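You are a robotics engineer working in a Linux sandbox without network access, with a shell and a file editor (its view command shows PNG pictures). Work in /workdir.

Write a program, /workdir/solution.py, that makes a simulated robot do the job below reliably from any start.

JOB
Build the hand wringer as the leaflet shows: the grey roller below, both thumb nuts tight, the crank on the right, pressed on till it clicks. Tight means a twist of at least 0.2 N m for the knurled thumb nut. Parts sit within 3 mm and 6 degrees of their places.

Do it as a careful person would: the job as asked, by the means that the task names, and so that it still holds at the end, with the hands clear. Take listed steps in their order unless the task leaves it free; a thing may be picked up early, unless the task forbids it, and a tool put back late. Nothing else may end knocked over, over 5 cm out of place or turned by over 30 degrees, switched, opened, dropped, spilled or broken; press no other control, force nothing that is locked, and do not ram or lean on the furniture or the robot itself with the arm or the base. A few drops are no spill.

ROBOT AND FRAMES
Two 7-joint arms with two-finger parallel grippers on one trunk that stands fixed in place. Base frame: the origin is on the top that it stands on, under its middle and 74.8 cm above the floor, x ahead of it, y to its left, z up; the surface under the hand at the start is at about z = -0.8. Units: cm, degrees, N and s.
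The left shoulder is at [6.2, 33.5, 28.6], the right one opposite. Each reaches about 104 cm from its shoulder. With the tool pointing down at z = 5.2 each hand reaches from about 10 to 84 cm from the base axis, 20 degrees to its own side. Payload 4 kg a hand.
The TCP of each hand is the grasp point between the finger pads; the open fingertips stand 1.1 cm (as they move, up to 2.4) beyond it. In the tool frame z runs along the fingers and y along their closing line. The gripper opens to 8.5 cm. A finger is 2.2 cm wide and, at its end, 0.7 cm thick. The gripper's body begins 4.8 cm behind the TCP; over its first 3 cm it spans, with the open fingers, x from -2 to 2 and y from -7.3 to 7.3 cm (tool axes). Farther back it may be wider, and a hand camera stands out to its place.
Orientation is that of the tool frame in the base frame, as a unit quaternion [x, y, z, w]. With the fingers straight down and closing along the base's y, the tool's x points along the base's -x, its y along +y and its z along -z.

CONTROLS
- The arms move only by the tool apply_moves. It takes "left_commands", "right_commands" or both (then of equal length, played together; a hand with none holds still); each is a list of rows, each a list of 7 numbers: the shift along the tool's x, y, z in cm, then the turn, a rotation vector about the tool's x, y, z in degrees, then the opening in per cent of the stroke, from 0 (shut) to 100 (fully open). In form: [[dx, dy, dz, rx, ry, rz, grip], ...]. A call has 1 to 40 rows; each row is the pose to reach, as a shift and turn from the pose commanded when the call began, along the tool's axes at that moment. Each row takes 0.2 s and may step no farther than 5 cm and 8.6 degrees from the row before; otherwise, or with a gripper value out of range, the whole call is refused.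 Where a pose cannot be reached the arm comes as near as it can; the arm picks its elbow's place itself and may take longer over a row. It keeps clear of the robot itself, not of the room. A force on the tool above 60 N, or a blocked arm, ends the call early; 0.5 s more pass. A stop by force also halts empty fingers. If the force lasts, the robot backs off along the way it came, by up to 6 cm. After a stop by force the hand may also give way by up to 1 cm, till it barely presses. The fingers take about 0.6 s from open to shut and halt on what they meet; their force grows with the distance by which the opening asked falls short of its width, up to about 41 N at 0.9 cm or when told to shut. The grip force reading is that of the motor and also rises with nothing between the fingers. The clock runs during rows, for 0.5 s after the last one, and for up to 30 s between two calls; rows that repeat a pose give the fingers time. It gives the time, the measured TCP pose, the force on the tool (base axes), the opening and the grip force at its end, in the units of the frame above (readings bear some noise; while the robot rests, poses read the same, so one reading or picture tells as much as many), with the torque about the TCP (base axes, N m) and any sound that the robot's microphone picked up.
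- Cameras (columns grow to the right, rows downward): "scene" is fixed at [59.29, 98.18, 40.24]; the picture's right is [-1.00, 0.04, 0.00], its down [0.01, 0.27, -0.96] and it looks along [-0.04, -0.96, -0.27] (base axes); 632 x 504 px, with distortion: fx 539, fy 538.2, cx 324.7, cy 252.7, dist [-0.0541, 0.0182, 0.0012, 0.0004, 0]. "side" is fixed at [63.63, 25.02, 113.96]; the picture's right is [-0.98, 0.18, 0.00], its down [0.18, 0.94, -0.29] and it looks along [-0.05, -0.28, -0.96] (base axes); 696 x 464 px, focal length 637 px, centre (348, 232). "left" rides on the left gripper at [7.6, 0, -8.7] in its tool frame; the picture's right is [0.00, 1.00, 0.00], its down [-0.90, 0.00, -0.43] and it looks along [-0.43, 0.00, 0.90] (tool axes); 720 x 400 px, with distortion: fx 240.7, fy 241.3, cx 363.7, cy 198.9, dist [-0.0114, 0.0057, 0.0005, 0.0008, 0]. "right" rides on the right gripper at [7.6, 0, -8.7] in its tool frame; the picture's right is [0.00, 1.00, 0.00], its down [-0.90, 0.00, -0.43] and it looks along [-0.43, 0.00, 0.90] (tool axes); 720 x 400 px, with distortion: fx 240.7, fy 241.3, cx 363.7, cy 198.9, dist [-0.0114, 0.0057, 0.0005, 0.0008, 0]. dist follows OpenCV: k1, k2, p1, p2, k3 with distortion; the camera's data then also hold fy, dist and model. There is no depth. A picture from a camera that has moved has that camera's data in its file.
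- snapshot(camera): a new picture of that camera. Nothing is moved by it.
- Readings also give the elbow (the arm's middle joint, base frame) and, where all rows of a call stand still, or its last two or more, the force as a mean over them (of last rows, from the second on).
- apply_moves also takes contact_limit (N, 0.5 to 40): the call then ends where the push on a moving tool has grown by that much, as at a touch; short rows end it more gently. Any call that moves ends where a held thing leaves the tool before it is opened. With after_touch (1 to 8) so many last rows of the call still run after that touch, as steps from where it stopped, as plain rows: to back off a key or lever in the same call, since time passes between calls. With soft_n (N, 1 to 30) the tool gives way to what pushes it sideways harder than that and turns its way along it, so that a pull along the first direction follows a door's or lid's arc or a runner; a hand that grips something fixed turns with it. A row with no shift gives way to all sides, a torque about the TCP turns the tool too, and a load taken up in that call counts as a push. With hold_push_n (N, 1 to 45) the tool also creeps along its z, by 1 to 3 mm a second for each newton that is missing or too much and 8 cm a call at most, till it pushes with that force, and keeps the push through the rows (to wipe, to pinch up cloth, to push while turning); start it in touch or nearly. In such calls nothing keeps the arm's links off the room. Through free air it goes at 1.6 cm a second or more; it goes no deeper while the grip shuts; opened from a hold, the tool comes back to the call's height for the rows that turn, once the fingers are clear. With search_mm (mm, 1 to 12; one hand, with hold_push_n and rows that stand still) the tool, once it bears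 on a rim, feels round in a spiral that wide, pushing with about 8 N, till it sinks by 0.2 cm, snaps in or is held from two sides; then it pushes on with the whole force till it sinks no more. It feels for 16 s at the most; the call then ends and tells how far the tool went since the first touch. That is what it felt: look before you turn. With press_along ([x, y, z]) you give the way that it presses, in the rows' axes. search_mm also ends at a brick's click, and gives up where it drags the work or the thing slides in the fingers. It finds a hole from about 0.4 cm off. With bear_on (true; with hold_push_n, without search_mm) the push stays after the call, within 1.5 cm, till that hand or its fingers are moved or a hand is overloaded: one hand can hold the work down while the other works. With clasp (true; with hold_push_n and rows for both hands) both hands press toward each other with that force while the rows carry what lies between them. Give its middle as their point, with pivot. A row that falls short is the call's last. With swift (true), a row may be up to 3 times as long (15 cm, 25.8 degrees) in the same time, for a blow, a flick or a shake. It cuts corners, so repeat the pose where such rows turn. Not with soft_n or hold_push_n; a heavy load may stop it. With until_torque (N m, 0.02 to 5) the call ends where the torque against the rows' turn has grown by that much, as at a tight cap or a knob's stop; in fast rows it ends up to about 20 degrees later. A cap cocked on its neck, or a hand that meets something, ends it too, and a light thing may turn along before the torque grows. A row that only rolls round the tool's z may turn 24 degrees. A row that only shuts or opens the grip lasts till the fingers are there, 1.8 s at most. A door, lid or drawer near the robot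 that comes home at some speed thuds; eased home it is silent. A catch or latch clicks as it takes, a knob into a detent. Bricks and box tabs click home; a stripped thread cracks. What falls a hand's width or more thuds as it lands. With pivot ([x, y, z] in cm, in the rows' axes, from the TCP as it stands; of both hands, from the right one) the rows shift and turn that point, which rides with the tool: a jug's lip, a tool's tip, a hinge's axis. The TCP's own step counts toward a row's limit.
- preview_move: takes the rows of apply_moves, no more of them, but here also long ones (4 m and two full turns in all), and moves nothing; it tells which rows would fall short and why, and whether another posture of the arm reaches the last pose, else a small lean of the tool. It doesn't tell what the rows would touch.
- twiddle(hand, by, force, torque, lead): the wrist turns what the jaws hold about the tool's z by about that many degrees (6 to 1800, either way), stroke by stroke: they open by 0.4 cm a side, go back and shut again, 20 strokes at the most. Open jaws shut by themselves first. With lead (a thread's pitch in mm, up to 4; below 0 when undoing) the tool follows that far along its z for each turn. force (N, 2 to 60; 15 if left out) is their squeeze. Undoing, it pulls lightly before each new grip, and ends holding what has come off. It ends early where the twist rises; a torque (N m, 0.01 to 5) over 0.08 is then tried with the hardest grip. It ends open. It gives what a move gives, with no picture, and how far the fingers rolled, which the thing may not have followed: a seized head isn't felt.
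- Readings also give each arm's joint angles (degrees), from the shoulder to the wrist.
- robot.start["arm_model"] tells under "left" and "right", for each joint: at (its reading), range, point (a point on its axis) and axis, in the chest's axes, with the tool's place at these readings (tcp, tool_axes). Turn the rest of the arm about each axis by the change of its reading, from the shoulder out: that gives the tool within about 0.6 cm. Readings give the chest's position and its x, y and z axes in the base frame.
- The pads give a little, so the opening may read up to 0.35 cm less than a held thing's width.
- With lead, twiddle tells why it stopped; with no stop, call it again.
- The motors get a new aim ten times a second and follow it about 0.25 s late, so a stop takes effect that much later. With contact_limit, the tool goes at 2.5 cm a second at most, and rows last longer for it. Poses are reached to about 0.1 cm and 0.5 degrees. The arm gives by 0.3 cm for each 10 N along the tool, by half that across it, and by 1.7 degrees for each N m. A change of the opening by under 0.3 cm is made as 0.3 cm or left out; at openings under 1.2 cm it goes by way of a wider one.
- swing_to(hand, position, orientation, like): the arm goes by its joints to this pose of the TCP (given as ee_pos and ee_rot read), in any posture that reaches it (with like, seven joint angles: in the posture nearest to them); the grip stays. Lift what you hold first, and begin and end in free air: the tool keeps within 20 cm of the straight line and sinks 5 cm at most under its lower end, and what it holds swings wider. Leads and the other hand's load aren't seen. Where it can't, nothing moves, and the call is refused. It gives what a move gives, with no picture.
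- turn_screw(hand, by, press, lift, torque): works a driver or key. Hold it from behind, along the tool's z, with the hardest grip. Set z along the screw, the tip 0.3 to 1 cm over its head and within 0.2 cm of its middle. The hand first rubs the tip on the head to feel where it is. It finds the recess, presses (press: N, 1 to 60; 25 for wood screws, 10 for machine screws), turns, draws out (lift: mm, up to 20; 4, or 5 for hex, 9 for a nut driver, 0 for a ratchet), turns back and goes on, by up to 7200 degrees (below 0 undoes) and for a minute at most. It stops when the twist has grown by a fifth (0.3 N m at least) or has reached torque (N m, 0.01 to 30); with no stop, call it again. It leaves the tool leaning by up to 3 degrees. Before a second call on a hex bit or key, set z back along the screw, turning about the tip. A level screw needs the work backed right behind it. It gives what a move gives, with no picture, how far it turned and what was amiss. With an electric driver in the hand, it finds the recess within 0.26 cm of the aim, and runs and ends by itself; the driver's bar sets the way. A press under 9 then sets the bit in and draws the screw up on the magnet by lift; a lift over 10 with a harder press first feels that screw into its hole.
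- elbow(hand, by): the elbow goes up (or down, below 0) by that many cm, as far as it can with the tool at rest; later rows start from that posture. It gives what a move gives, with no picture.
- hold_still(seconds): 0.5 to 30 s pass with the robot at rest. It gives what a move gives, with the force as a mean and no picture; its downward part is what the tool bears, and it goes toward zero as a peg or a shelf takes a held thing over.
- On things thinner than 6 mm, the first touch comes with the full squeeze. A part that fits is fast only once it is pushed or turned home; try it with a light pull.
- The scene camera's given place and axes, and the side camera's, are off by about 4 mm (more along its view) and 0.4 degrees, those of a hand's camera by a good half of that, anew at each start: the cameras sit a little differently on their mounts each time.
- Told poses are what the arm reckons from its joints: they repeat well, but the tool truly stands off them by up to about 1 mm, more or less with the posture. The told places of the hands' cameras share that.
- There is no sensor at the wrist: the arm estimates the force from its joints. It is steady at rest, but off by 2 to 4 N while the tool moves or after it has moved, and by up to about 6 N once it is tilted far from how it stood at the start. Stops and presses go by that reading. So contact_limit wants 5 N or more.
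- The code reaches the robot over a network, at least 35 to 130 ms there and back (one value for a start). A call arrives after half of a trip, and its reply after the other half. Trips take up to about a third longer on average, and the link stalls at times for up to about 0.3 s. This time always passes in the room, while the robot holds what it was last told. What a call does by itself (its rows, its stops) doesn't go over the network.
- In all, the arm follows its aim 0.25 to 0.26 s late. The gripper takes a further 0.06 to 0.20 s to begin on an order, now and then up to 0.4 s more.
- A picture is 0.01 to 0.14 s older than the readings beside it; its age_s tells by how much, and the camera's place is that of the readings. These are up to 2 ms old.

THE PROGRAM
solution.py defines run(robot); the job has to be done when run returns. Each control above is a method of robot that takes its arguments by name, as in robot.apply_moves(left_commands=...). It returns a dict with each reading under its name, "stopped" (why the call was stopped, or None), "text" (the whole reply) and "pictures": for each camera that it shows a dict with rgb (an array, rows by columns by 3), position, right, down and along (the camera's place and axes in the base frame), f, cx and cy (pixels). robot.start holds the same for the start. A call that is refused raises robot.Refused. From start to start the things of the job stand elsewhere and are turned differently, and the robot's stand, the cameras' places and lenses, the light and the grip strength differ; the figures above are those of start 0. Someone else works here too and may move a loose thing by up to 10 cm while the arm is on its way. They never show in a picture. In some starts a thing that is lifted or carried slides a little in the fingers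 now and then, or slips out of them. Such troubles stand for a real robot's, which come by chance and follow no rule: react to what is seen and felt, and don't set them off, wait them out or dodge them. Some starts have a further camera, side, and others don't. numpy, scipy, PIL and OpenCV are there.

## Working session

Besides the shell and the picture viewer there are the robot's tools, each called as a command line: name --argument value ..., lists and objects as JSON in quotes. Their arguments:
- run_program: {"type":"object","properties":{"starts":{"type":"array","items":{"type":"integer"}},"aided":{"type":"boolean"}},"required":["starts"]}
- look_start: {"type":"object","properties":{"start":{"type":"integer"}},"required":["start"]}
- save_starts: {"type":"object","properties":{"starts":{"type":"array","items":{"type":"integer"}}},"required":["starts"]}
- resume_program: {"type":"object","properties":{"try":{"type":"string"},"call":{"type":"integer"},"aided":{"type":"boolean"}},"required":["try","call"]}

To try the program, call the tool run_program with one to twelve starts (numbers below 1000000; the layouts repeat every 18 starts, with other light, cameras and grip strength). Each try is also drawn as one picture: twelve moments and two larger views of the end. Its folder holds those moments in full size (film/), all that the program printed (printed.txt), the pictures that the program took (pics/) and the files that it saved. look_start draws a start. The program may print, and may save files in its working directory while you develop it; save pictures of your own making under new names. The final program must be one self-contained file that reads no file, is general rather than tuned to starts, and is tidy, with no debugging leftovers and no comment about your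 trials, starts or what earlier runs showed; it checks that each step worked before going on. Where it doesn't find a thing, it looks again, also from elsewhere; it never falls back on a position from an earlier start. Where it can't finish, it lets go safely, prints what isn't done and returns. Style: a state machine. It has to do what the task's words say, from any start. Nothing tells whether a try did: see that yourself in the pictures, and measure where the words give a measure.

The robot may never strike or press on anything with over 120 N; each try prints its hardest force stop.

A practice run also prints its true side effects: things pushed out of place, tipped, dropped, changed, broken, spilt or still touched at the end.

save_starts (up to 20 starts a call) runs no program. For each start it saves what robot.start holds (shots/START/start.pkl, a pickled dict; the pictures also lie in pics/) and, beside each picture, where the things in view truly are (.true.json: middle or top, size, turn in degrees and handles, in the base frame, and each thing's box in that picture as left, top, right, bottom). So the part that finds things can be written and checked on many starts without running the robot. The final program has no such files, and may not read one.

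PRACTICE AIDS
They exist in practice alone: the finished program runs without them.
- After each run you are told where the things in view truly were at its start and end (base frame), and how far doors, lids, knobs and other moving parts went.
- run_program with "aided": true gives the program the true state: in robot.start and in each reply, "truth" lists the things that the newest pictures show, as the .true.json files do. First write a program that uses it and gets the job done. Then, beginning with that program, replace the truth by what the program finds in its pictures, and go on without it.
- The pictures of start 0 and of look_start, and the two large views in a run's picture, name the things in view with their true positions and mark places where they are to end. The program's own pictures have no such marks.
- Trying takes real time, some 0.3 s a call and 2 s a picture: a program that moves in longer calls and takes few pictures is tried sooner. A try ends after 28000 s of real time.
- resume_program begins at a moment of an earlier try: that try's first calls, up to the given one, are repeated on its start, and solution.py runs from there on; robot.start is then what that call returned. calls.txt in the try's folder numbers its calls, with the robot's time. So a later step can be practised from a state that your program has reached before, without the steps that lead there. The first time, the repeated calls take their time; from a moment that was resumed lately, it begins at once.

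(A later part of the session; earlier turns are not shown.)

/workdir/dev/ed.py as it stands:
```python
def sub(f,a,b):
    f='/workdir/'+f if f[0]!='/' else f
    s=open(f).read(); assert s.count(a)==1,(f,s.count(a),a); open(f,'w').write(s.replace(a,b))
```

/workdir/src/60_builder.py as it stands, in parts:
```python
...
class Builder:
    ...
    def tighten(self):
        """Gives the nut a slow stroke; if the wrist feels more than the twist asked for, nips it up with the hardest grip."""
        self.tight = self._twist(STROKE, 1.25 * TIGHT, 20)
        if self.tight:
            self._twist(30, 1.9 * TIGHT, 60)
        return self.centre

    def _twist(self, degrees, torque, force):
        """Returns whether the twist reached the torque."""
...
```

```bash
cd /workdir && for r in 042_start141 042_start130; do grep -B3 -A2 "'by': 30" runs/$r/log.txt | grep -v "joints\|^  \[" | sed 's/.*misfit//; s/{.*}//' | cut -c1-200;  grep -A3 "'by': 30" runs/$r/log.txt | grep misfit | sed 's/.*misfit/after/'; done; sed -n '/def backstop/,/return costs\|^    def [a-z]*ing/p' src/55_plan.py
```

```text
 [-0.02  0.04  0.88] [([51.8, 0.9, 16.6], 76.0), ([44.8, 7.7, 8.7], 147.0)]
      #237 twiddle left  F[1.1, -1.4, 0.0] M[-0.06, 0.25, 0.17] o3.85 p[51.93, 0.96, 18.75] fingers rolled: 21.0 | strokes: 2 | stopped: the twist at the wrist rose to the torque asked for
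      #238 twiddle left  F[0.8, -0.6, -1.0] M[0.01, 0.06, -0.18] o3.85 p[51.95, 0.93, 18.75] fingers rolled: 1.0 | strokes: 2 | stopped: the twist at the wrist rose to the torque asked for
--
 [-0.03  0.03  0.86] [([37.9, 14.4, 16.6], 132.0), ([44.8, 7.7, 8.7], 147.0)]
      #318 twiddle left  F[1.2, -1.1, -0.7] M[-0.08, 0.13, 0.02] o3.85 p[38.03, 14.52, 18.81] fingers rolled: 31.0 | strokes: 2 | stopped: the twist at the wrist rose to the torque asked for
      #319 twiddle left  F[-1.0, -1.1, -0.8] M[-0.02, -0.11, -0.02] o3.85 p[38.03, 14.51, 18.83] fingers rolled: 30.0 | strokes: 1
after [-0.02  0.04  0.88] [([51.8, 0.9, 16.6], 45.0), ([44.8, 7.7, 8.7], 147.0)]
after [-0.03  0.03  0.86] [([37.9, 14.4, 16.6], 84.0), ([44.8, 7.7, 8.7], 147.0)]
 [0.03 0.02 0.08] [([51.0, -7.2, 15.8], -143.0), ([44.6, 0.1, 7.9], 142.0)]
      #275 twiddle right  F[0.4, -0.6, -0.1] M[0.08, 0.09, -0.05] o3.84 p[50.98, -7.28, 17.93] fingers rolled: 32.0 | strokes: 2 | stopped: the twist at the wrist rose to the torque asked for
      #276 twiddle right  F[2.2, -0.7, -0.2] M[0.24, 0.36, -0.03] o3.84 p[50.96, -7.24, 17.94] fingers rolled: 1.0 | strokes: 2 | stopped: the twist at the wrist rose to the torque asked for
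--
 [0.04 0.03 0.22] [([38.3, 7.5, 15.8], 159.0), ([44.6, 0.1, 7.9], 142.0)]
      #357 twiddle left  F[1.1, -0.4, -0.3] M[0.03, 0.22, -0.05] o3.84 p[38.38, 7.53, 17.93] fingers rolled: 11.0 | strokes: 2 | stopped: the twist at the wrist rose to the torque asked for
      #358 twiddle left  F[-0.5, -1.4, 0.7] M[0.3, 0.06, 0.08] o3.84 p[38.41, 7.51, 17.92] fingers rolled: 7.0 | strokes: 2 | stopped: the twist at the wrist rose to the torque asked for
after [0.03 0.02 0.08] [([51.0, -7.2, 15.8], 167.0), ([44.6, 0.1, 7.9], 142.0)]
after [0.04 0.03 0.22] [([38.3, 7.5, 15.8], 123.0), ([44.6, 0.1, 7.9], 142.0)]
    def backstop(self, hand, other_arm):
        """The cost and pose with which a hand's shut fingers best stand against the left end of the crank's shaft."""
        frame, kinematics, spheres = self.scene.frame.pose, self.arms.kinematics[hand], hand_spheres(0)
        tools = frame @ [shift(-10.9, 0, 7.9) @ turn("x", sway) @ turn("y", -tilt) @ DOWN @ shift(0.8, 0, -fingertip(0))
                         @ turn("z", roll) for sway, tilt, roll
                         in lattice(np.arange(-75, 76, 15), np.arange(10, 71, 10), np.arange(0, 360, 90))]
        around = Obstacles(self.scene.things(), self.scene.ground() + self.scene.unexplored())
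        between = Obstacles(spheres=other_arm).clearance(
            *kinematics.spheres(kinematics.postures(tools, (0,))[0][:, 0], spheres), 6)
        costs = (np.maximum(self.strain(hand, tools), self.strain(hand, shift(*(-self.BACK_OFF * frame[:3, 0])) @ tools))
                 + self._tightness(between, 1.5, 6) + np.abs(tools[:, :3, 2] @ frame[:3, 1])
                 + self._tightness(around.tool_clearance(tools, spheres[spheres[:, 2] < -1.5]), 0.25, 3))
        return costs.min(), tools[costs.argmin()]
```

```bash
cd /workdir/dev && cat > t.py <<'EOF'
from ed import sub
f='src/60_builder.py'
sub(f,'''        if self.tight:
            self._twist(30, 1.9 * TIGHT, 60)
''','''        if self.tight:
            self.tight = self._twist(30, 1.9 * TIGHT, 60) or self._twist(30, 1.25 * TIGHT, 20)
''')
EOF
python3 t.py; python3 -c "import core"
```

```text
(no output)
```

run_program --starts '[126,127,128,129,131,132,133,134,135]' --aided true

```text
start 126: the program ran to its end; ended at 866 s after 369 calls; force stops 0; side effects: none; picture: runs/043_start126/film.png
truly, at the start (base frame, cm): bearing liner middle [77.8, -11.6, 4.5], turned 74.0 degrees; pressure block middle [57.4, -14.6, 3.0], turned -14.0 degrees; wringer spring middle [22.5, 1.0, 1.5], turned -93.0 degrees; bearing liner middle [64.3, -25.2, 4.5], turned 89.0 degrees; pressure block middle [31.1, 19.3, 2.9], turned 50.0 degrees; wringer spring middle [14.5, 9.9, 1.5], turned -19.0 degrees; grey roller middle [70.5, -13.4, 2.4], turned 44.0 degrees; yellow roller middle [38.3, 19.4, 2.4], turned 44.0 degrees; top bar middle [64.8, -37.0, 1.6], turned -133.0 degrees; knurled thumb nut middle [63.3, -0.2, 1.3], turned 41.0 degrees; knurled thumb nut middle [54.4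, 1.5, 1.3], turned 152.0 degrees; wringer crank middle [18.5, 16.9, 1.5], turned -123.0 degrees; wringer frame middle [44.5, -6.1, 8.2], turned 134.0 degrees; wringer board middle [47.3, -3.3, 1.0], turned 134.0 degrees; hand wringer leaflet middle [24.2, -22.3, 12.8], turned 133.0 degrees
truly, at the end (base frame, cm): bearing liner middle [37.9, 0.8, 6.7], turned 134.0 degrees; pressure block middle [37.9, 0.8, 11.5], turned 134.0 degrees; wringer spring middle [51.3, -12.7, 13.2], turned -18.0 degrees; bearing liner middle [51.2, -12.9, 6.7], turned -46.0 degrees; pressure block middle [51.2, -12.8, 11.5], turned -46.0 degrees; wringer spring middle [37.9, 0.8, 13.2], turned -110.0 degrees; grey roller middle [44.5, -6.0, 4.4], turned -136.0 degrees; yellow roller middle [43.7, -5.3, 8.4], turned -136.0 degrees; top bar middle [44.6, -6.1, 15.7], turned 135.0 degrees; knurled thumb nut middle [49.8, -14.2, 16.1], turned -37.0 degrees; knurled thumb nut middle [39.3, 2.1, 16.1], turned -168.0 degrees; wringer crank middle [34.7, 4.0, 5.8], turned -135.0 degrees; hand wringer leaflet middle [24.2, -22.3, 12.8], turned 133.0 degrees
truly, parts that move: jar sealer head slides from 0 (shut) to 36 (open) mm: 0.2 at the start, 0.2 to 0.2 on the way, 0.2 at the end
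The wringer is built.

start 127: the program ran to its end; ended at 890 s after 385 calls; force stops 0; side effects: none; picture: runs/043_start127/film.png
truly, at the start (base frame, cm): bearing liner middle [91.2, 8.2, 0.8], turned 63.0 degrees; pressure block middle [54.9, 27.7, 3.1], turned -19.0 degrees; wringer spring middle [14.7, 11.6, 1.7], turned -163.0 degrees; bearing liner middle [70.9, 10.3, 4.7], turned 175.0 degrees; pressure block middle [14.1, 16.4, 3.1], turned -43.0 degrees; wringer spring middle [26.2, 9.7, 1.7], turned -67.0 degrees; grey roller middle [72.6, 17.8, 2.6], turned 79.0 degrees; yellow roller middle [27.5, 26.8, 2.6], turned 79.0 degrees; top bar middle [69.7, -2.0, 1.8], turned 169.0 degrees; knurled thumb nut middle [53.7, 22.6, 1.4], turned 79.0 degrees; knurled thumb nut middle [46.1, 27.0, 1.4], turned 69.0 degrees; wringer crank middle [12.1, 5.3, 1.7], turned 12.0 degrees; hand wringer leaflet middle [45.9, -16.1, 12.9], turned 167.0 degrees; wringer frame middle [46.9, 9.2, 8.4], turned 169.0 degrees; wringer board middle [47.7, 13.1, 1.2], turned 169.0 degrees
truly, at the end (base frame, cm): bearing liner middle [37.7, 11.1, 6.8], turned 168.0 degrees; pressure block middle [56.3, 7.3, 11.6], turned 168.0 degrees; wringer spring middle [37.7, 11.2, 13.4], turned 37.0 degrees; bearing liner middle [56.3, 7.3, 6.8], turned -12.0 degrees; pressure block middle [37.7, 11.1, 11.6], turned 168.0 degrees; wringer spring middle [56.4, 7.5, 13.4], turned -83.0 degrees; grey roller middle [47.1, 9.2, 4.5], turned -102.0 degrees; yellow roller middle [46.0, 9.4, 8.5], turned -102.0 degrees; top bar middle [47.0, 9.2, 15.8], turned 168.0 degrees; knurled thumb nut middle [38.1, 13.0, 16.2], turned 119.0 degrees; knurled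 thumb nut middle [55.9, 5.4, 16.2], turned 139.0 degrees; wringer crank middle [33.3, 12.0, 5.9], turned -102.0 degrees
top bar: the fingers did not close on it as expected
The wringer is built.

start 128: the program ran to its end; ended at 882 s after 376 calls; force stops 0; side effects: none; picture: runs/043_start128/film.png
truly, at the start (base frame, cm): bearing liner middle [48.9, -25.8, 4.3], turned 158.0 degrees; pressure block middle [32.5, -27.5, 2.7], turned 129.0 degrees; wringer spring middle [71.5, 23.8, 1.3], turned -21.0 degrees; bearing liner middle [56.7, -18.8, 4.3], turned -30.0 degrees; pressure block middle [67.3, 5.5, 2.7], turned -39.0 degrees; wringer spring middle [56.5, 14.6, 1.3], turned -158.0 degrees; grey roller middle [39.7, -27.4, 2.2], turned -47.0 degrees; yellow roller middle [73.5, 3.9, 2.2], turned -47.0 degrees; top bar middle [18.2, -26.9, 1.1], turned 142.0 degrees; knurled thumb nut middle [54.7, -14.9, 1.1], turned -47.0 degrees; knurled thumb nut middle [61.3, -5.4, 1.1], turned -78.0 degrees; wringer crank middle [74.6, 16.8, 1.3], turned 21.0 degrees; wringer frame middle [47.8, -1.5, 8.0], turned 43.0 degrees; wringer board middle [50.5, -4.4, 0.8], turned 43.0 degrees; hand wringer leaflet middle [27.9, 17.5, 12.6], turned 47.0 degrees
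truly, at the end (base frame, cm): bearing liner middle [40.8, -7.9, 6.5], turned 43.0 degrees; pressure block middle [40.8, -8.0, 11.3], turned 43.0 degrees; wringer spring middle [54.7, 4.9, 13.0], turned 176.0 degrees; bearing liner middle [54.8, 4.9, 6.5], turned 43.0 degrees; pressure block middle [54.7, 4.9, 11.3], turned 43.0 degrees; wringer spring middle [40.9, -8.1, 13.0], turned 36.0 degrees; grey roller middle [47.7, -1.6, 4.2], turned 133.0 degrees; yellow roller middle [48.4, -0.9, 8.2], turned -48.0 degrees; top bar middle [47.8, -1.5, 15.4], turned -138.0 degrees; knurled thumb nut middle [39.5, -6.5, 15.9], turned 128.0 degrees; knurled thumb nut middle [56.1, 3.5, 15.9], turned -6.0 degrees; wringer crank middle [58.0, 7.9, 5.5], turned -5.0 degrees; jar sealer head middle [-5.1, -60.1, 28.0], slid to 0.02 (shut 0.0, open 3.6); jar sealer pump middle [-15.0, -53.6, 24.9], slid to -0.0 (shut 0.0, open 4.0); jar sealer middle [-8.8, -57.4, 22.3], turned 133.0 degrees
truly, parts that move: jar sealer head slides from 0 (shut) to 36 (open) mm: 0.2 at the start, 0.2 to 0.2 on the way, 0.2 at the end; jar sealer pump slides from 0 (shut) to 40 (open) mm: -0 at the start, -0 to -0 on the way, -0 at the end
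The wringer is built.

start 129: the program ran to its end; ended at 894 s after 390 calls; force stops 0; side effects: none; picture: runs/043_start129/film.png
truly, at the start (base frame, cm): bearing liner middle [74.6, -10.3, 4.3], turned 92.0 degrees; pressure block middle [56.8, -1.5, 2.7], turned 14.0 degrees; wringer spring middle [57.8, 36.5, 1.3], turned -155.0 degrees; bearing liner middle [72.6, 15.9, 4.3], turned -79.0 degrees; pressure block middle [45.9, 32.8, 2.7], turned 171.0 degrees; wringer spring middle [42.4, 46.6, 1.3], turned 49.0 degrees; grey roller middle [69.2, -8.9, 2.2], turned 7.0 degrees; yellow roller middle [63.5, 36.8, 2.2], turned 7.0 degrees; top bar middle [55.2, -26.4, 1.2], turned 110.0 degrees; knurled thumb nut middle [69.6, 7.3, 1.0], turned 136.0 degrees; knurled thumb nut middle [72.8, 23.8, 0.3], turned 68.0 degrees; wringer crank middle [39.2, 35.6, 0.8], turned 41.0 degrees; canning lid middle [42.8, -58.6, 20.4], turned 177.0 degrees; new plum jam jar middle [42.8, -58.6, 14.9], turned 177.0 degrees; canning lid middle [32.9, -59.9, 20.4], turned 177.0 degrees; new apple sauce jar middle [32.9, -59.9, 14.9], turned 177.0 degrees
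truly, at the end (base frame, cm): bearing liner middle [51.9, 22.1, 6.5], turned 97.0 degrees; pressure block middle [51.8, 22.1, 11.2], turned -83.0 degrees; wringer spring middle [51.9, 22.1, 13.0], turned -20.0 degrees; bearing liner middle [54.2, 3.2, 6.5], turned 97.0 degrees; pressure block middle [54.2, 3.2, 11.2], turned 97.0 degrees; wringer spring middle [54.3, 3.2, 13.0], turned 110.0 degrees; grey roller middle [53.1, 12.6, 4.2], turned 7.0 degrees; yellow roller middle [52.9, 13.6, 8.1], turned -172.0 degrees; top bar middle [53.0, 12.6, 15.4], turned -82.0 degrees; knurled thumb nut middle [52.3, 3.0, 15.9], turned -164.0 degrees; knurled thumb nut middle [53.7, 22.4, 15.9], turned -69.0 degrees; wringer crank middle [51.2, 26.4, 5.5], turned -173.0 degrees; canning lid middle [32.9, -59.9, 20.4], turned 177.0 degrees; empty can middle [24.3, -59.9, 15.4], turned -163.0 degrees; empty can middle [16.9, -60.9, 15.4], turned 157.0 degrees; canning lid middle [42.8, -58.6, 20.4], turned 177.0 degrees
The wringer is built.

start 131: the program ran to its end; ended at 887 s after 363 calls; force stops 0; side effects: none; picture: runs/043_start131/film.png
truly, at the start (base frame, cm): bearing liner middle [67.2, 1.1, 5.0], turned 87.0 degrees; pressure block middle [60.7, -10.6, 3.4], turned 38.0 degrees; wringer spring middle [28.8, 11.2, 2.0], turned -90.0 degrees; bearing liner middle [69.3, -14.8, 5.0], turned -137.0 degrees; pressure block middle [27.8, -0.7, 3.4], turned 151.0 degrees; wringer spring middle [15.6, 11.4, 2.0], turned -177.0 degrees; grey roller middle [71.9, -8.9, 2.9], turned 55.0 degrees; yellow roller middle [34.0, 17.2, 2.9], turned 55.0 degrees; top bar middle [67.2, -34.5, 2.1], turned -127.0 degrees; knurled thumb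 nut middle [61.7, 3.2, 1.7], turned -46.0 degrees; knurled thumb nut middle [52.1, 5.6, 1.7], turned 79.0 degrees; wringer crank middle [16.7, 2.2, 2.0], turned -75.0 degrees; hand wringer leaflet middle [34.4, -30.4, 13.2], turned 142.0 degrees; wringer frame middle [44.9, -6.7, 8.7], turned 145.0 degrees; wringer board middle [47.2, -3.4, 1.5], turned 145.0 degrees
truly, at the end (base frame, cm): bearing liner middle [37.3, -1.3, 7.2], turned 145.0 degrees; pressure block middle [37.3, -1.3, 11.9], turned -35.0 degrees; wringer spring middle [37.3, -1.3, 13.7], turned -166.0 degrees; bearing liner middle [52.8, -12.2, 7.2], turned 145.0 degrees; pressure block middle [52.9, -12.2, 11.9], turned 145.0 degrees; wringer spring middle [52.9, -12.1, 13.7], turned 17.0 degrees; grey roller middle [45.1, -6.7, 4.8], turned -125.0 degrees; yellow roller middle [44.3, -6.2, 8.8], turned -125.0 degrees; top bar middle [45.1, -6.7, 16.1], turned -35.0 degrees; knurled thumb nut middle [51.7, -13.8, 16.6], turned -134.0 degrees; knurled thumb nut middle [38.3, 0.3, 16.6], turned 64.0 degrees; wringer crank middle [33.6, 1.1, 6.2], turned -125.0 degrees; hand wringer leaflet middle [34.4, -30.4, 13.2], turned 142.0 degrees
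left liner: it slipped out of the fingers
looking from elsewhere: there is no clear way for the right arm
looking from elsewhere: there is no clear way for the right arm
The wringer is built.

start 132: the program ran to its end; ended at 941 s after 388 calls; force stops 0; side effects: none; picture: runs/043_start132/film.png
truly, at the start (base frame, cm): bearing liner middle [77.9, -27.0, 1.5], turned 41.0 degrees; pressure block middle [49.0, 9.2, 3.2], turned 50.0 degrees; wringer spring middle [24.2, 9.1, 1.8], turned 144.0 degrees; bearing liner middle [82.1, -22.0, 1.5], turned 48.0 degrees; pressure block middle [20.5, 21.8, 3.2], turned -122.0 degrees; wringer spring middle [24.8, 3.5, 1.8], turned 153.0 degrees; grey roller middle [69.5, -5.6, 2.7], turned 52.0 degrees; yellow roller middle [33.0, 22.5, 2.7], turned 52.0 degrees; top bar middle [62.3, -30.5, 1.9], turned 16.0 degrees; knurled thumb nut middle [59.8, 12.0, 1.0], turned -37.0 degrees; knurled thumb nut middle [48.2, 15.6, 1.5], turned 172.0 degrees; wringer crank middle [15.8, 16.0, 1.8], turned 69.0 degrees; hand wringer leaflet middle [25.1, -23.5, 13.0], turned 144.0 degrees; wringer frame middle [42.6, -1.9, 8.5], turned 142.0 degrees; wringer board middle [45.1, 1.2, 1.3], turned 142.0 degrees
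truly, at the end (base frame, cm): bearing liner middle [50.2, -7.8, 7.0], turned -38.0 degrees; pressure block middle [50.3, -7.7, 11.7], turned -38.0 degrees; wringer spring middle [35.3, 4.0, 13.5], turned -82.0 degrees; bearing liner middle [35.2, 3.9, 7.0], turned -38.0 degrees; pressure block middle [35.2, 3.9, 11.7], turned 142.0 degrees; wringer spring middle [50.3, -7.6, 13.5], turned -85.0 degrees; grey roller middle [42.8, -2.0, 4.7], turned -128.0 degrees; yellow roller middle [42.0, -1.4, 8.6], turned -128.0 degrees; top bar middle [42.7, -1.9, 15.9], turned 142.0 degrees; knurled thumb nut middle [36.4, 5.4, 16.4], turned 51.0 degrees; knurled thumb nut middle [49.0, -9.3, 16.4], turned -57.0 degrees; wringer crank middle [31.7, 6.6, 6.0], turned -129.0 degrees; hand wringer leaflet middle [25.1, -23.5, 13.0], turned 144.0 degrees
truly, parts that move: jar sealer head slides from 0 (shut) to 36 (open) mm: 0.2 at the start, 0.2 to 0.2 on the way, 0.2 at the end
The wringer is built.

start 133: the program ran to its end; ended at 931 s after 399 calls; force stops 0; side effects: none; picture: runs/043_start133/film.png
truly, at the start (base frame, cm): bearing liner middle [62.1, 32.4, 4.3], turned 72.0 degrees; pressure block middle [90.0, 20.9, 2.7], turned 147.0 degrees; wringer spring middle [38.2, 3.1, 1.3], turned 19.0 degrees; bearing liner middle [71.8, 21.2, 4.3], turned 75.0 degrees; pressure block middle [19.7, 5.1, 2.7], turned 138.0 degrees; wringer spring middle [23.7, 22.1, 1.3], turned -159.0 degrees; grey roller middle [78.0, 26.6, 2.2], turned 89.0 degrees; yellow roller middle [32.0, 27.5, 2.2], turned 89.0 degrees; top bar middle [83.3, 1.8, 1.4], turned -91.0 degrees; knurled thumb nut middle [69.3, 33.0, 1.1], turned 78.0 degrees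; knurled thumb nut middle [54.2, 26.7, 1.1], turned 130.0 degrees; wringer crank middle [27.5, 13.0, 1.3], turned -60.0 degrees; hand wringer leaflet middle [46.3, -11.1, 12.6], turned 178.0 degrees; wringer frame middle [54.2, 13.6, 8.0], turned 179.0 degrees; wringer board middle [54.3, 17.6, 0.8], turned 179.0 degrees
truly, at the end (base frame, cm): bearing liner middle [44.8, 13.9, 6.5], turned 179.0 degrees; pressure block middle [44.8, 13.9, 11.3], turned -1.0 degrees; wringer spring middle [63.8, 13.6, 13.0], turned -43.0 degrees; bearing liner middle [63.8, 13.5, 6.5], turned 179.0 degrees; pressure block middle [63.8, 13.5, 11.3], turned 179.0 degrees; wringer spring middle [44.8, 13.9, 13.0], turned -39.0 degrees; grey roller middle [54.4, 13.8, 4.2], turned -91.0 degrees; yellow roller middle [53.4, 13.7, 8.2], turned -92.0 degrees; top bar middle [54.3, 13.7, 15.5], turned -2.0 degrees; knurled thumb nut middle [63.7, 11.5, 15.9], turned -167.0 degrees; knurled thumb nut middle [44.8, 15.8, 15.9], turned 50.0 degrees; wringer crank middle [40.4, 14.0, 5.6], turned -91.0 degrees
top bar: it slipped out of the fingers
top bar: it slipped out of the fingers
The wringer is built.

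start 134: the program ran to its end; ended at 801 s after 341 calls; force stops 0; side effects: none; picture: runs/043_start134/film.png
truly, at the start (base frame, cm): bearing liner middle [51.9, -22.2, 4.3], turned -168.0 degrees; pressure block middle [67.0, -20.3, 1.8], turned 80.0 degrees; wringer spring middle [55.8, 32.0, 1.3], turned -98.0 degrees; bearing liner middle [54.9, -10.8, 4.3], turned 118.0 degrees; pressure block middle [57.0, 38.8, 2.7], turned 19.0 degrees; wringer spring middle [49.0, 40.5, 1.3], turned -115.0 degrees; grey roller middle [60.3, -15.8, 2.2], turned -12.0 degrees; yellow roller middle [70.2, 29.2, 2.2], turned -12.0 degrees; top bar middle [36.8, -20.5, 1.4], turned -155.0 degrees; knurled thumb nut middle [67.8, -1.6, 1.0], turned -39.0 degrees; knurled thumb nut middle [71.7, 12.9, 1.0], turned -136.0 degrees; wringer crank middle [61.3, 33.9, 1.3], turned -123.0 degrees; wringer frame middle [52.2, 10.1, 8.0], turned 78.0 degrees; hand wringer leaflet middle [25.6, 18.0, 12.5], turned 68.0 degrees; wringer board middle [56.1, 9.2, 0.8], turned 78.0 degrees; canning lid middle [18.8, -53.8, 20.4], turned 158.0 degrees
truly, at the end (base frame, cm): bearing liner middle [50.2, 0.7, 6.4], turned 77.0 degrees; pressure block middle [54.3, 19.3, 11.2], turned 77.0 degrees; wringer spring middle [54.2, 19.3, 13.0], turned -129.0 degrees; bearing liner middle [54.4, 19.3, 6.4], turned -103.0 degrees; pressure block middle [50.2, 0.7, 11.2], turned -103.0 degrees; wringer spring middle [50.2, 0.7, 13.0], turned 170.0 degrees; grey roller middle [52.3, 10.0, 4.1], turned -13.0 degrees; yellow roller middle [52.4, 10.9, 8.1], turned -13.0 degrees; top bar middle [52.3, 10.0, 15.4], turned -103.0 degrees; knurled thumb nut middle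 [48.3, 1.2, 15.8], turned -92.0 degrees; knurled thumb nut middle [56.3, 18.9, 15.8], turned 15.0 degrees; wringer crank middle [55.0, 23.7, 5.5], turned 167.0 degrees; canning lid middle [18.8, -53.8, 20.4], turned 158.0 degrees; canning lid middle [9.0, -51.6, 20.4], turned 158.0 degrees; jar sealer pump middle [30.3, -68.6, 24.8], slid to -0.0 (shut 0.0, open 4.0); new plum jam jar middle [18.8, -53.8, 14.9], turned 158.0 degrees
truly, parts that move: jar sealer pump slides from 0 (shut) to 40 (open) mm: -0 at the start, -0 to -0 on the way, -0 at the end; jar sealer head slides from 0 (shut) to 36 (open) mm: 0.2 at the start, 0.2 to 0.2 on the way, 0.2 at the end
The wringer is built.

start 135: the program ran to its end; ended at 865 s after 364 calls; force stops 0; side effects: none; picture: runs/043_start135/film.png
truly, at the start (base frame, cm): bearing liner middle [94.0, 20.2, 0.4], turned -87.0 degrees; pressure block middle [64.6, 20.0, 2.7], turned 71.0 degrees; wringer spring middle [31.9, 6.4, 1.3], turned 157.0 degrees; bearing liner middle [71.1, 15.2, 4.3], turned 12.0 degrees; pressure block middle [21.1, 6.5, 2.7], turned -105.0 degrees; wringer spring middle [17.7, 18.6, 1.3], turned 70.0 degrees; grey roller middle [73.9, 24.3, 2.2], turned 82.0 degrees; yellow roller middle [28.4, 31.1, 2.2], turned 82.0 degrees; top bar middle [88.3, 6.4, 1.2], turned 151.0 degrees; knurled thumb nut middle [58.5, 30.3, 1.0], turned -131.0 degrees; knurled thumb nut middle [47.8, 32.9, 1.0], turned -108.0 degrees; wringer crank middle [22.6, 13.6, 1.3], turned 55.0 degrees; hand wringer leaflet middle [39.8, -12.8, 12.5], turned 179.0 degrees; wringer frame middle [48.7, 14.5, 8.0], turned 172.0 degrees; wringer board middle [49.3, 18.4, 0.8], turned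 172.0 degrees
truly, at the end (base frame, cm): bearing liner middle [39.4, 15.9, 6.5], turned -9.0 degrees; pressure block middle [58.2, 13.1, 11.2], turned -8.0 degrees; wringer spring middle [58.2, 13.3, 13.0], turned 157.0 degrees; bearing liner middle [58.2, 13.1, 6.5], turned 171.0 degrees; pressure block middle [39.4, 15.9, 11.2], turned 172.0 degrees; wringer spring middle [39.4, 16.0, 13.0], turned 55.0 degrees; grey roller middle [48.7, 14.6, 4.1], turned -99.0 degrees; yellow roller middle [47.8, 14.6, 8.1], turned -99.0 degrees; top bar middle [48.6, 14.4, 15.4], turned 172.0 degrees; knurled thumb nut middle [39.6, 17.8, 15.9], turned -30.0 degrees; knurled thumb nut middle [57.8, 11.2, 15.9], turned -53.0 degrees; wringer crank middle [35.0, 16.6, 5.5], turned 81.0 degrees
The wringer is built.
```

```bash
cd /workdir && python3 dev/sum.py 43
```

```text
043_start126 L0 t=858 cpu=105 insp@18 |lLin feel@32 |rLin |gRol |yRol |lpBlo feel@88 |rpBlo(park) |rpBlo |lSpr |rSpr |tBar |ltNut feel@167 |rtNut feel@249 |Cra(park) |Cra <snap@347> [The wringer is built.]
043_start127 L1 t=880 cpu=87 |lLin |rLin(park)x2 |rLin |gRol |yRol |lpBlo |rpBlo |lSpr |rSpr |tBar [the fingers did not close on it as expected] reco@154 insp@156 |tBar |ltNut feel@184 |rtNut feel@265 |Cra(park) |Cra <snap@363> [The wringer is built.]
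043_start128 L2 t=870 cpu=81 insp@18 insp@22 insp@26 |lLin insp@45 |rLin |gRol |yRol |lpBlo |rpBlo |lSpr |rSpr feel@141 |tBar feel@157 |ltNut insp@165 |ltNut feel@180 |rtNut feel@262 |Cra <snap@347> [The wringer is built.]
043_start129 L3 t=885 cpu=90 insp@18 insp@23 |lLin feel@37 |rLin |gRol |yRol |lpBlo feel@93 |rpBlo |lSpr |rSpr |tBar |ltNut feel@164 |rtNut(park) |rtNut feel@256 |Cra(park) |Cra <snap@354> [The wringer is built.]
043_start131 L5 t=878 cpu=69 |lLin [it slipped out of the fingers] reco@23 insp@25 [there is no clear way for the right arm]x2 |lLin |rLin |gRol |yRol |lpBlo |rpBlo |lSpr |rSpr |tBar |ltNut feel@163 feel@167 feel@171 |rtNut feel@254 |Cra <snap@342> [The wringer is built.]
043_start132 L6 t=929 cpu=108 |lLin(park) |lLin |rLin(park) |rLin |gRol |yRol |lpBlo |rpBlo |lSpr |rSpr |tBar |ltNut feel@174 |rtNut(park) |rtNut feel@268 |Cra feel@352 <snap@359> [The wringer is built.]
043_start133 L7 t=921 cpu=106 insp@18 |lLin |rLin insp@49 sw |gRol |yRol |lpBlo |rpBlo(park) |rpBlo |lSpr |rSpr |tBar(park) [it slipped out of the fingers] reco@151 insp@153 |tBar(park) |tBar [it slipped out of the fingers] reco@174 insp@176 |tBar |ltNut feel@204 |rtNut feel@285 |Cra feel@369 <snap@377> [The wringer is built.]
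043_start134 L8 t=790 cpu=56 |lLin |rLin |gRol |yRol |lpBlo |rpBlo |lSpr |rSpr |tBar |ltNut feel@152 feel@156 |rtNut feel@239 |Cra <snap@326> [The wringer is built.]
043_start135 L9 t=855 cpu=83 |lLin |rLin(park)x2 |rLin |gRol |yRol |lpBlo |rpBlo |lSpr |rSpr |tBar |ltNut feel@171 |rtNut feel@253 |Cra <snap@342> [The wringer is built.]
```

run_program --starts '[136,137,138,139,140,142,143]' --aided true

```text
start 136: the program ran to its end; ended at 1009 s after 433 calls; force stops 0; side effects: none; picture: runs/044_start136/film.png
truly, at the start (base frame, cm): bearing liner middle [76.7, -15.9, 4.0], turned -43.0 degrees; pressure block middle [57.3, -6.4, 2.4], turned -43.0 degrees; wringer spring middle [28.8, 20.7, 1.0], turned 105.0 degrees; bearing liner middle [79.9, -22.2, 0.7], turned -113.0 degrees; pressure block middle [18.4, 8.1, 2.4], turned -75.0 degrees; wringer spring middle [24.1, 4.0, 1.0], turned 160.0 degrees; grey roller middle [70.8, -2.9, 1.9], turned 52.0 degrees; yellow roller middle [34.6, 25.6, 1.9], turned 52.0 degrees; top bar middle [61.5, -18.3, 1.1], turned 139.0 degrees; knurled thumb nut middle [58.0, 7.5, 0.8], turned 104.0 degrees; knurled thumb nut middle [49.3, 18.0, 0.8], turned 75.0 degrees; wringer crank middle [19.9, 18.1, 1.0], turned 132.0 degrees; hand wringer leaflet middle [36.3, -26.2, 12.3], turned 138.0 degrees; wringer frame middle [44.0, 1.1, 7.7], turned 142.0 degrees; wringer board middle [46.5, 4.2, 0.5], turned 142.0 degrees
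truly, at the end (base frame, cm): bearing liner middle [51.5, -4.8, 6.2], turned -38.0 degrees; pressure block middle [36.6, 7.0, 11.0], turned 142.0 degrees; wringer spring middle [36.6, 6.9, 12.7], turned -30.0 degrees; bearing liner middle [36.6, 7.1, 6.2], turned 142.0 degrees; pressure block middle [51.5, -4.7, 11.0], turned -38.0 degrees; wringer spring middle [51.6, -4.6, 12.7], turned 25.0 degrees; grey roller middle [44.1, 1.1, 3.9], turned 52.0 degrees; yellow roller middle [43.3, 1.7, 7.9], turned 52.0 degrees; top bar middle [44.1, 1.2, 15.2], turned 142.0 degrees; knurled thumb nut middle [50.3, -6.3, 15.6], turned -151.0 degrees; knurled thumb nut middle [37.8, 8.6, 15.6], turned 169.0 degrees; wringer crank middle [31.7, 7.9, 9.1], turned -128.0 degrees
truly, parts that move: jar sealer head slides from 0 (shut) to 36 (open) mm: 0.2 at the start, 0.2 to 0.2 on the way, 0.2 at the end
left thumb nut: the left arm fell short by 22.5 cm: stopped in row 3 (left hand): the held thing left the tool; the commanded pose is now the measured one
The wringer is built.

start 137: the program ran to its end; ended at 967 s after 403 calls; force stops 0; side effects: none; picture: runs/044_start137/film.png
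truly, at the start (base frame, cm): bearing liner middle [60.7, -31.0, 0.5], turned -4.0 degrees; pressure block middle [70.1, 10.1, 2.8], turned 152.0 degrees; wringer spring middle [46.3, 43.3, 1.4], turned -31.0 degrees; bearing liner middle [56.8, -12.9, 4.4], turned 88.0 degrees; pressure block middle [61.5, 32.3, 2.8], turned 21.0 degrees; wringer spring middle [61.1, 27.8, 1.4], turned -175.0 degrees; grey roller middle [66.8, -11.8, 2.3], turned -2.0 degrees; yellow roller middle [68.8, 34.1, 2.3], turned -2.0 degrees; top bar middle [46.6, -13.5, 1.5], turned 94.0 degrees; knurled thumb nut middle [73.1, 4.8, 1.1], turned 77.0 degrees; knurled thumb nut middle [73.2, 16.8, 1.1], turned 41.0 degrees; wringer crank middle [50.8, 39.1, 1.4], turned -73.0 degrees; hand wringer leaflet middle [26.0, 7.8, 12.6], turned 95.0 degrees; wringer frame middle [54.4, 12.2, 8.1], turned 88.0 degrees; canning lid middle [32.5, -56.4, 20.5], turned 168.0 degrees; new plum jam jar middle [32.5, -56.4, 15.0], turned 168.0 degrees
truly, at the end (base frame, cm): bearing liner middle [54.9, 21.6, 6.5], turned 88.0 degrees; pressure block middle [54.0, 2.6, 11.3], turned 88.0 degrees; wringer spring middle [53.9, 2.6, 13.1], turned -119.0 degrees; bearing liner middle [54.0, 2.6, 6.5], turned 88.0 degrees; pressure block middle [54.8, 21.6, 11.3], turned -92.0 degrees; wringer spring middle [54.7, 21.6, 13.1], turned 96.0 degrees; grey roller middle [54.5, 12.1, 4.2], turned 178.0 degrees; yellow roller middle [54.4, 13.0, 8.2], turned -2.0 degrees; top bar middle [54.4, 12.1, 15.5], turned 87.0 degrees; knurled thumb nut middle [56.8, 21.5, 15.9], turned -4.0 degrees; knurled thumb nut middle [52.1, 2.7, 15.9], turned 144.0 degrees; wringer crank middle [54.7, 26.0, 5.6], turned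 178.0 degrees; canning lid middle [22.5, -56.0, 20.5], turned 168.0 degrees; canning lid middle [32.5, -56.4, 20.5], turned 168.0 degrees; new apple sauce jar middle [22.5, -56.0, 15.0], turned 168.0 degrees; empty can middle [14.0, -54.7, 15.5], turned -172.0 degrees
truly, parts that move: jar sealer head slides from 0 (shut) to 36 (open) mm: 0.2 at the start, 0.2 to 0.2 on the way, 0.2 at the end
The wringer is built.

start 138: the program ran to its end; ended at 70 s after 19 calls; force stops 0; side effects: none; picture: runs/044_start138/film.png
truly, at the start (base frame, cm): bearing liner middle [90.9, 21.9, 0.5], turned 2.0 degrees; pressure block middle [64.3, 41.3, 1.1], turned -16.0 degrees; wringer spring middle [33.3, 22.2, 1.4], turned 89.0 degrees; bearing liner middle [75.4, 24.8, 4.4], turned 3.0 degrees; pressure block middle [18.4, 10.8, 2.8], turned -104.0 degrees; wringer spring middle [32.4, 17.4, 1.4], turned -143.0 degrees; grey roller middle [72.8, 32.2, 2.3], turned 89.0 degrees; yellow roller middle [26.7, 32.6, 2.3], turned 89.0 degrees; top bar middle [78.9, 14.4, 1.5], turned 7.0 degrees; knurled thumb nut middle [52.0, 34.2, 1.1], turned -80.0 degrees; knurled thumb nut middle [43.9, 32.0, 1.1], turned -152.0 degrees; wringer crank middle [18.3, 23.7, 1.4], turned 115.0 degrees; hand wringer leaflet middle [54.6, -8.5, 12.6], turned -170.0 degrees; wringer frame middle [49.1, 19.0, 8.1], turned 179.0 degrees; wringer board middle [49.2, 23.0, 0.9], turned 179.0 degrees
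truly, at the end (base frame, cm): bearing liner middle [90.9, 21.9, 0.5], turned 2.0 degrees; pressure block middle [64.3, 41.3, 1.1], turned -16.0 degrees; wringer spring middle [33.3, 22.2, 1.4], turned 89.0 degrees; bearing liner middle [75.4, 24.8, 4.4], turned 3.0 degrees; pressure block middle [18.4, 10.8, 2.8], turned -104.0 degrees; wringer spring middle [32.4, 17.4, 1.4], turned -143.0 degrees; grey roller middle [72.8, 32.2, 2.3], turned 89.0 degrees; yellow roller middle [26.7, 32.6, 2.3], turned 89.0 degrees; top bar middle [78.9, 14.4, 1.5], turned 7.0 degrees; knurled thumb nut middle [52.0, 34.2, 1.1], turned -80.0 degrees; knurled thumb nut middle [43.9, 32.0, 1.1], turned -152.0 degrees; wringer crank middle [18.3, 23.7, 1.4], turned 115.0 degrees
left liner: the right arm found no place to look from
left liner: the right arm found no place to look from
left liner: the right arm found no place to look from
left liner: the right arm found no place to look from
left liner: the right arm found no place to look from
left liner: the right arm found no place to look from
left liner: the right arm found no place to look from
left liner: the right arm found no place to look from
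left liner: the right arm found no place to look from
left liner: the right arm found no place to look from
left liner: the right arm found no place to look from
left liner: the right arm found no place to look from
left liner: the right arm found no place to look from
left liner: the right arm found no place to look from
left liner: the right arm found no place to look from
left liner: the right arm found no place to look from
Not done: left liner, right liner, grey roller, yellow roller, left pressure block, right pressure block, left spring, right spring, top bar, left thumb nut, right thumb nut, crank

start 139: the program ran to its end; ended at 937 s after 395 calls; force stops 0; side effects: none; picture: runs/044_start139/film.png
truly, at the start (base frame, cm): bearing liner middle [67.0, -19.3, 4.4], turned 88.0 degrees; pressure block middle [65.3, -11.9, 2.1], turned -54.0 degrees; wringer spring middle [13.5, 5.2, 1.4], turned 58.0 degrees; bearing liner middle [84.5, -22.2, 0.6], turned 149.0 degrees; pressure block middle [15.6, -0.3, 2.8], turned -149.0 degrees; wringer spring middle [33.9, 8.9, 1.4], turned -25.0 degrees; grey roller middle [70.6, -8.1, 2.3], turned 58.0 degrees; yellow roller middle [31.7, 16.5, 2.3], turned 58.0 degrees; top bar middle [64.3, -32.5, 1.5], turned -33.0 degrees; knurled thumb nut middle [59.2, 4.8, 1.2], turned -129.0 degrees; knurled thumb nut middle [49.1, 12.9, 1.2], turned -172.0 degrees; wringer crank middle [25.8, 10.0, 1.4], turned 70.0 degrees; hand wringer leaflet middle [20.5, -22.9, 12.7], turned 150.0 degrees; wringer frame middle [43.6, -7.0, 8.2], turned 148.0 degrees; wringer board middle [45.7, -3.6, 0.9], turned 148.0 degrees
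truly, at the end (base frame, cm): bearing liner middle [51.7, -12.0, 6.6], turned 148.0 degrees; pressure block middle [35.7, -1.9, 11.4], turned -32.0 degrees; wringer spring middle [51.8, -12.0, 13.2], turned -135.0 degrees; bearing liner middle [35.6, -1.9, 6.6], turned -32.0 degrees; pressure block middle [51.7, -12.0, 11.4], turned -32.0 degrees; wringer spring middle [35.7, -1.8, 13.2], turned -116.0 degrees; grey roller middle [43.7, -6.9, 4.3], turned -122.0 degrees; yellow roller middle [42.9, -6.4, 8.3], turned 58.0 degrees; top bar middle [43.7, -6.9, 15.6], turned 148.0 degrees; knurled thumb nut middle [50.6, -13.6, 16.0], turned 174.0 degrees; knurled thumb nut middle [36.6, -0.2, 16.0], turned 125.0 degrees; wringer crank middle [31.6, -0.1, 5.8], turned -122.0 degrees; hand wringer leaflet middle [20.5, -22.9, 12.7], turned 150.0 degrees
truly, parts that move: jar sealer head slides from 0 (shut) to 36 (open) mm: 0.2 at the start, 0.2 to 0.2 on the way, 0.2 at the end
The wringer is built.

start 140: the program ran to its end; ended at 945 s after 397 calls; force stops 0; side effects: none; picture: runs/044_start140/film.png
truly, at the start (base frame, cm): bearing liner middle [53.9, -17.1, 4.5], turned 85.0 degrees; pressure block middle [66.0, 4.9, 2.9], turned -115.0 degrees; wringer spring middle [41.9, 46.6, 0.4], turned -97.0 degrees; bearing liner middle [56.6, -28.9, 1.2], turned -166.0 degrees; pressure block middle [49.8, 48.9, 2.9], turned -103.0 degrees; wringer spring middle [45.6, 42.1, 1.5], turned -101.0 degrees; grey roller middle [64.6, -9.5, 2.4], turned -5.0 degrees; yellow roller middle [68.9, 36.3, 2.4], turned -5.0 degrees; top bar middle [45.4, -18.7, 1.6], turned -93.0 degrees; knurled thumb nut middle [74.5, 10.7, 0.5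], turned 92.0 degrees; knurled thumb nut middle [67.9, 13.9, 1.2], turned -95.0 degrees; wringer crank middle [58.5, 48.3, 1.5], turned 3.0 degrees; hand wringer leaflet middle [26.7, 12.6, 12.7], turned 85.0 degrees; wringer frame middle [53.4, 15.1, 8.2], turned 85.0 degrees; wringer board middle [57.4, 14.7, 1.0], turned 85.0 degrees; canning lid middle [27.9, -52.3, 20.6], turned 165.0 degrees
truly, at the end (base frame, cm): bearing liner middle [52.6, 5.6, 6.7], turned 84.0 degrees; pressure block middle [52.6, 5.6, 11.4], turned -96.0 degrees; wringer spring middle [54.6, 24.4, 13.2], turned -58.0 degrees; bearing liner middle [54.5, 24.5, 6.7], turned -96.0 degrees; pressure block middle [54.5, 24.5, 11.4], turned 84.0 degrees; wringer spring middle [52.8, 5.6, 13.2], turned -132.0 degrees; grey roller middle [53.6, 15.0, 4.3], turned 174.0 degrees; yellow roller middle [53.6, 16.0, 8.3], turned 174.0 degrees; top bar middle [53.6, 15.2, 15.6], turned -95.0 degrees; knurled thumb nut middle [56.4, 24.4, 16.0], turned -10.0 degrees; knurled thumb nut middle [50.7, 5.8, 16.0], turned -126.0 degrees; wringer crank middle [54.9, 28.9, 5.7], turned 175.0 degrees; canning lid middle [18.0, -51.3, 20.6], turned 165.0 degrees; canning lid middle [27.9, -52.3, 20.6], turned 165.0 degrees; new apple sauce jar middle [18.0, -51.3, 15.1], turned 165.0 degrees; new plum jam jar middle [27.9, -52.3, 15.1], turned 165.0 degrees
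truly, parts that move: jar sealer head slides from 0 (shut) to 36 (open) mm: 0.2 at the start, 0.2 to 0.2 on the way, 0.2 at the end
left thumb nut: the left arm fell short by 8.7 cm: stopped in row 5 (left hand): the held thing left the tool; the commanded pose is now the measured one
The wringer is built.

start 142: the program ran to its end; ended at 865 s after 358 calls; force stops 0; side effects: none; picture: runs/044_start142/film.png
truly, at the start (base frame, cm): bearing liner middle [66.7, -14.1, 4.5], turned -82.0 degrees; pressure block middle [59.4, -13.4, 2.9], turned 168.0 degrees; wringer spring middle [27.0, 21.3, 1.5], turned -150.0 degrees; bearing liner middle [72.6, -23.5, 4.5], turned 39.0 degrees; pressure block middle [25.9, 5.1, 2.9], turned 11.0 degrees; wringer spring middle [13.7, 5.7, 1.5], turned 160.0 degrees; grey roller middle [70.0, -4.5, 2.4], turned 54.0 degrees; yellow roller middle [32.9, 22.7, 2.4], turned 54.0 degrees; top bar middle [48.0, -18.3, 1.6], turned -33.0 degrees; knurled thumb nut middle [64.0, 6.2, 1.2], turned -42.0 degrees; knurled thumb nut middle [55.6, 6.0, 1.2], turned -137.0 degrees; wringer crank middle [20.3, 13.9, 1.5], turned -105.0 degrees; wringer frame middle [43.1, -1.5, 8.2], turned 144.0 degrees; wringer board middle [45.5, 1.8, 1.0], turned 144.0 degrees; hand wringer leaflet middle [22.0, -20.8, 12.8], turned 152.0 degrees
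truly, at the end (base frame, cm): bearing liner middle [35.6, 4.2, 6.7], turned -36.0 degrees; pressure block middle [50.9, -7.0, 11.4], turned -36.0 degrees; wringer spring middle [35.6, 4.3, 13.2], turned 44.0 degrees; bearing liner middle [50.9, -7.1, 6.7], turned -36.0 degrees; pressure block middle [35.6, 4.3, 11.4], turned 144.0 degrees; wringer spring middle [51.0, -6.9, 13.2], turned 146.0 degrees; grey roller middle [43.3, -1.5, 4.4], turned -126.0 degrees; yellow roller middle [42.4, -0.9, 8.3], turned -126.0 degrees; top bar middle [43.3, -1.4, 15.6], turned -36.0 degrees; knurled thumb nut middle [36.7, 5.8, 16.1], turned -44.0 degrees; knurled thumb nut middle [49.7, -8.6, 16.1], turned -82.0 degrees; wringer crank middle [31.9, 6.7, 5.7], turned -127.0 degrees
The wringer is built.

start 143: the program ran to its end; ended at 849 s after 365 calls; force stops 0; side effects: sealer was pushed out of place; picture: runs/044_start143/film.png
truly, at the start (base frame, cm): bearing liner middle [61.7, -4.5, 4.7], turned -38.0 degrees; pressure block middle [53.4, -16.0, 3.1], turned 24.0 degrees; wringer spring middle [55.5, 27.0, 1.7], turned -33.0 degrees; bearing liner middle [73.6, 9.5, 4.7], turned -71.0 degrees; pressure block middle [59.6, 32.1, 3.1], turned 24.0 degrees; wringer spring middle [48.0, 29.1, 1.7], turned -68.0 degrees; grey roller middle [65.9, -13.8, 2.6], turned -7.0 degrees; yellow roller middle [71.3, 31.9, 2.6], turned -7.0 degrees; top bar middle [36.2, -13.3, 1.5], turned 176.0 degrees; knurled thumb nut middle [67.0, 4.5, 1.4], turned 45.0 degrees; knurled thumb nut middle [76.1, 20.4, 1.4], turned -5.0 degrees; wringer crank middle [55.2, 47.2, 1.7], turned -141.0 degrees; hand wringer leaflet middle [29.3, 24.6,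 12.9], turned 76.0 degrees; wringer frame middle [55.3, 11.1, 8.4], turned 83.0 degrees; wringer board middle [59.3, 10.7, 1.2], turned 83.0 degrees
truly, at the end (base frame, cm): bearing liner middle [54.2, 1.6, 6.9], turned 83.0 degrees; pressure block middle [56.5, 20.5, 11.6], turned 83.0 degrees; wringer spring middle [56.5, 20.4, 13.4], turned 177.0 degrees; bearing liner middle [56.5, 20.5, 6.9], turned -97.0 degrees; pressure block middle [54.2, 1.6, 11.6], turned 83.0 degrees; wringer spring middle [54.2, 1.6, 13.4], turned 100.0 degrees; grey roller middle [55.4, 11.0, 4.6], turned 173.0 degrees; yellow roller middle [55.4, 12.0, 8.5], turned -7.0 degrees; top bar middle [55.4, 11.1, 15.8], turned 83.0 degrees; knurled thumb nut middle [52.3, 1.9, 16.3], turned -47.0 degrees; knurled thumb nut middle [58.4, 20.3, 16.3], turned -69.0 degrees; wringer crank middle [56.9, 24.8, 5.9], turned 173.0 degrees; canning lid middle [18.2, -54.4, 20.8], turned 163.0 degrees; canning lid middle [28.2, -55.6, 20.8], turned 163.0 degrees; new apple sauce jar middle [18.2, -54.4, 15.3], turned 163.0 degrees; new plum jam jar middle [28.2, -55.6, 15.3], turned 163.0 degrees
truly, parts that move: jar sealer head slides from 0 (shut) to 36 (open) mm: 0.2 at the start, 0.2 to 0.2 on the way, 0.2 at the end
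top bar: the right arm fell short by 22.7 cm: stopped in row 6 (right hand): the held thing left the tool; the commanded pose is now the measured one
looking from elsewhere: there is no clear way for the right arm
The wringer is built.
```

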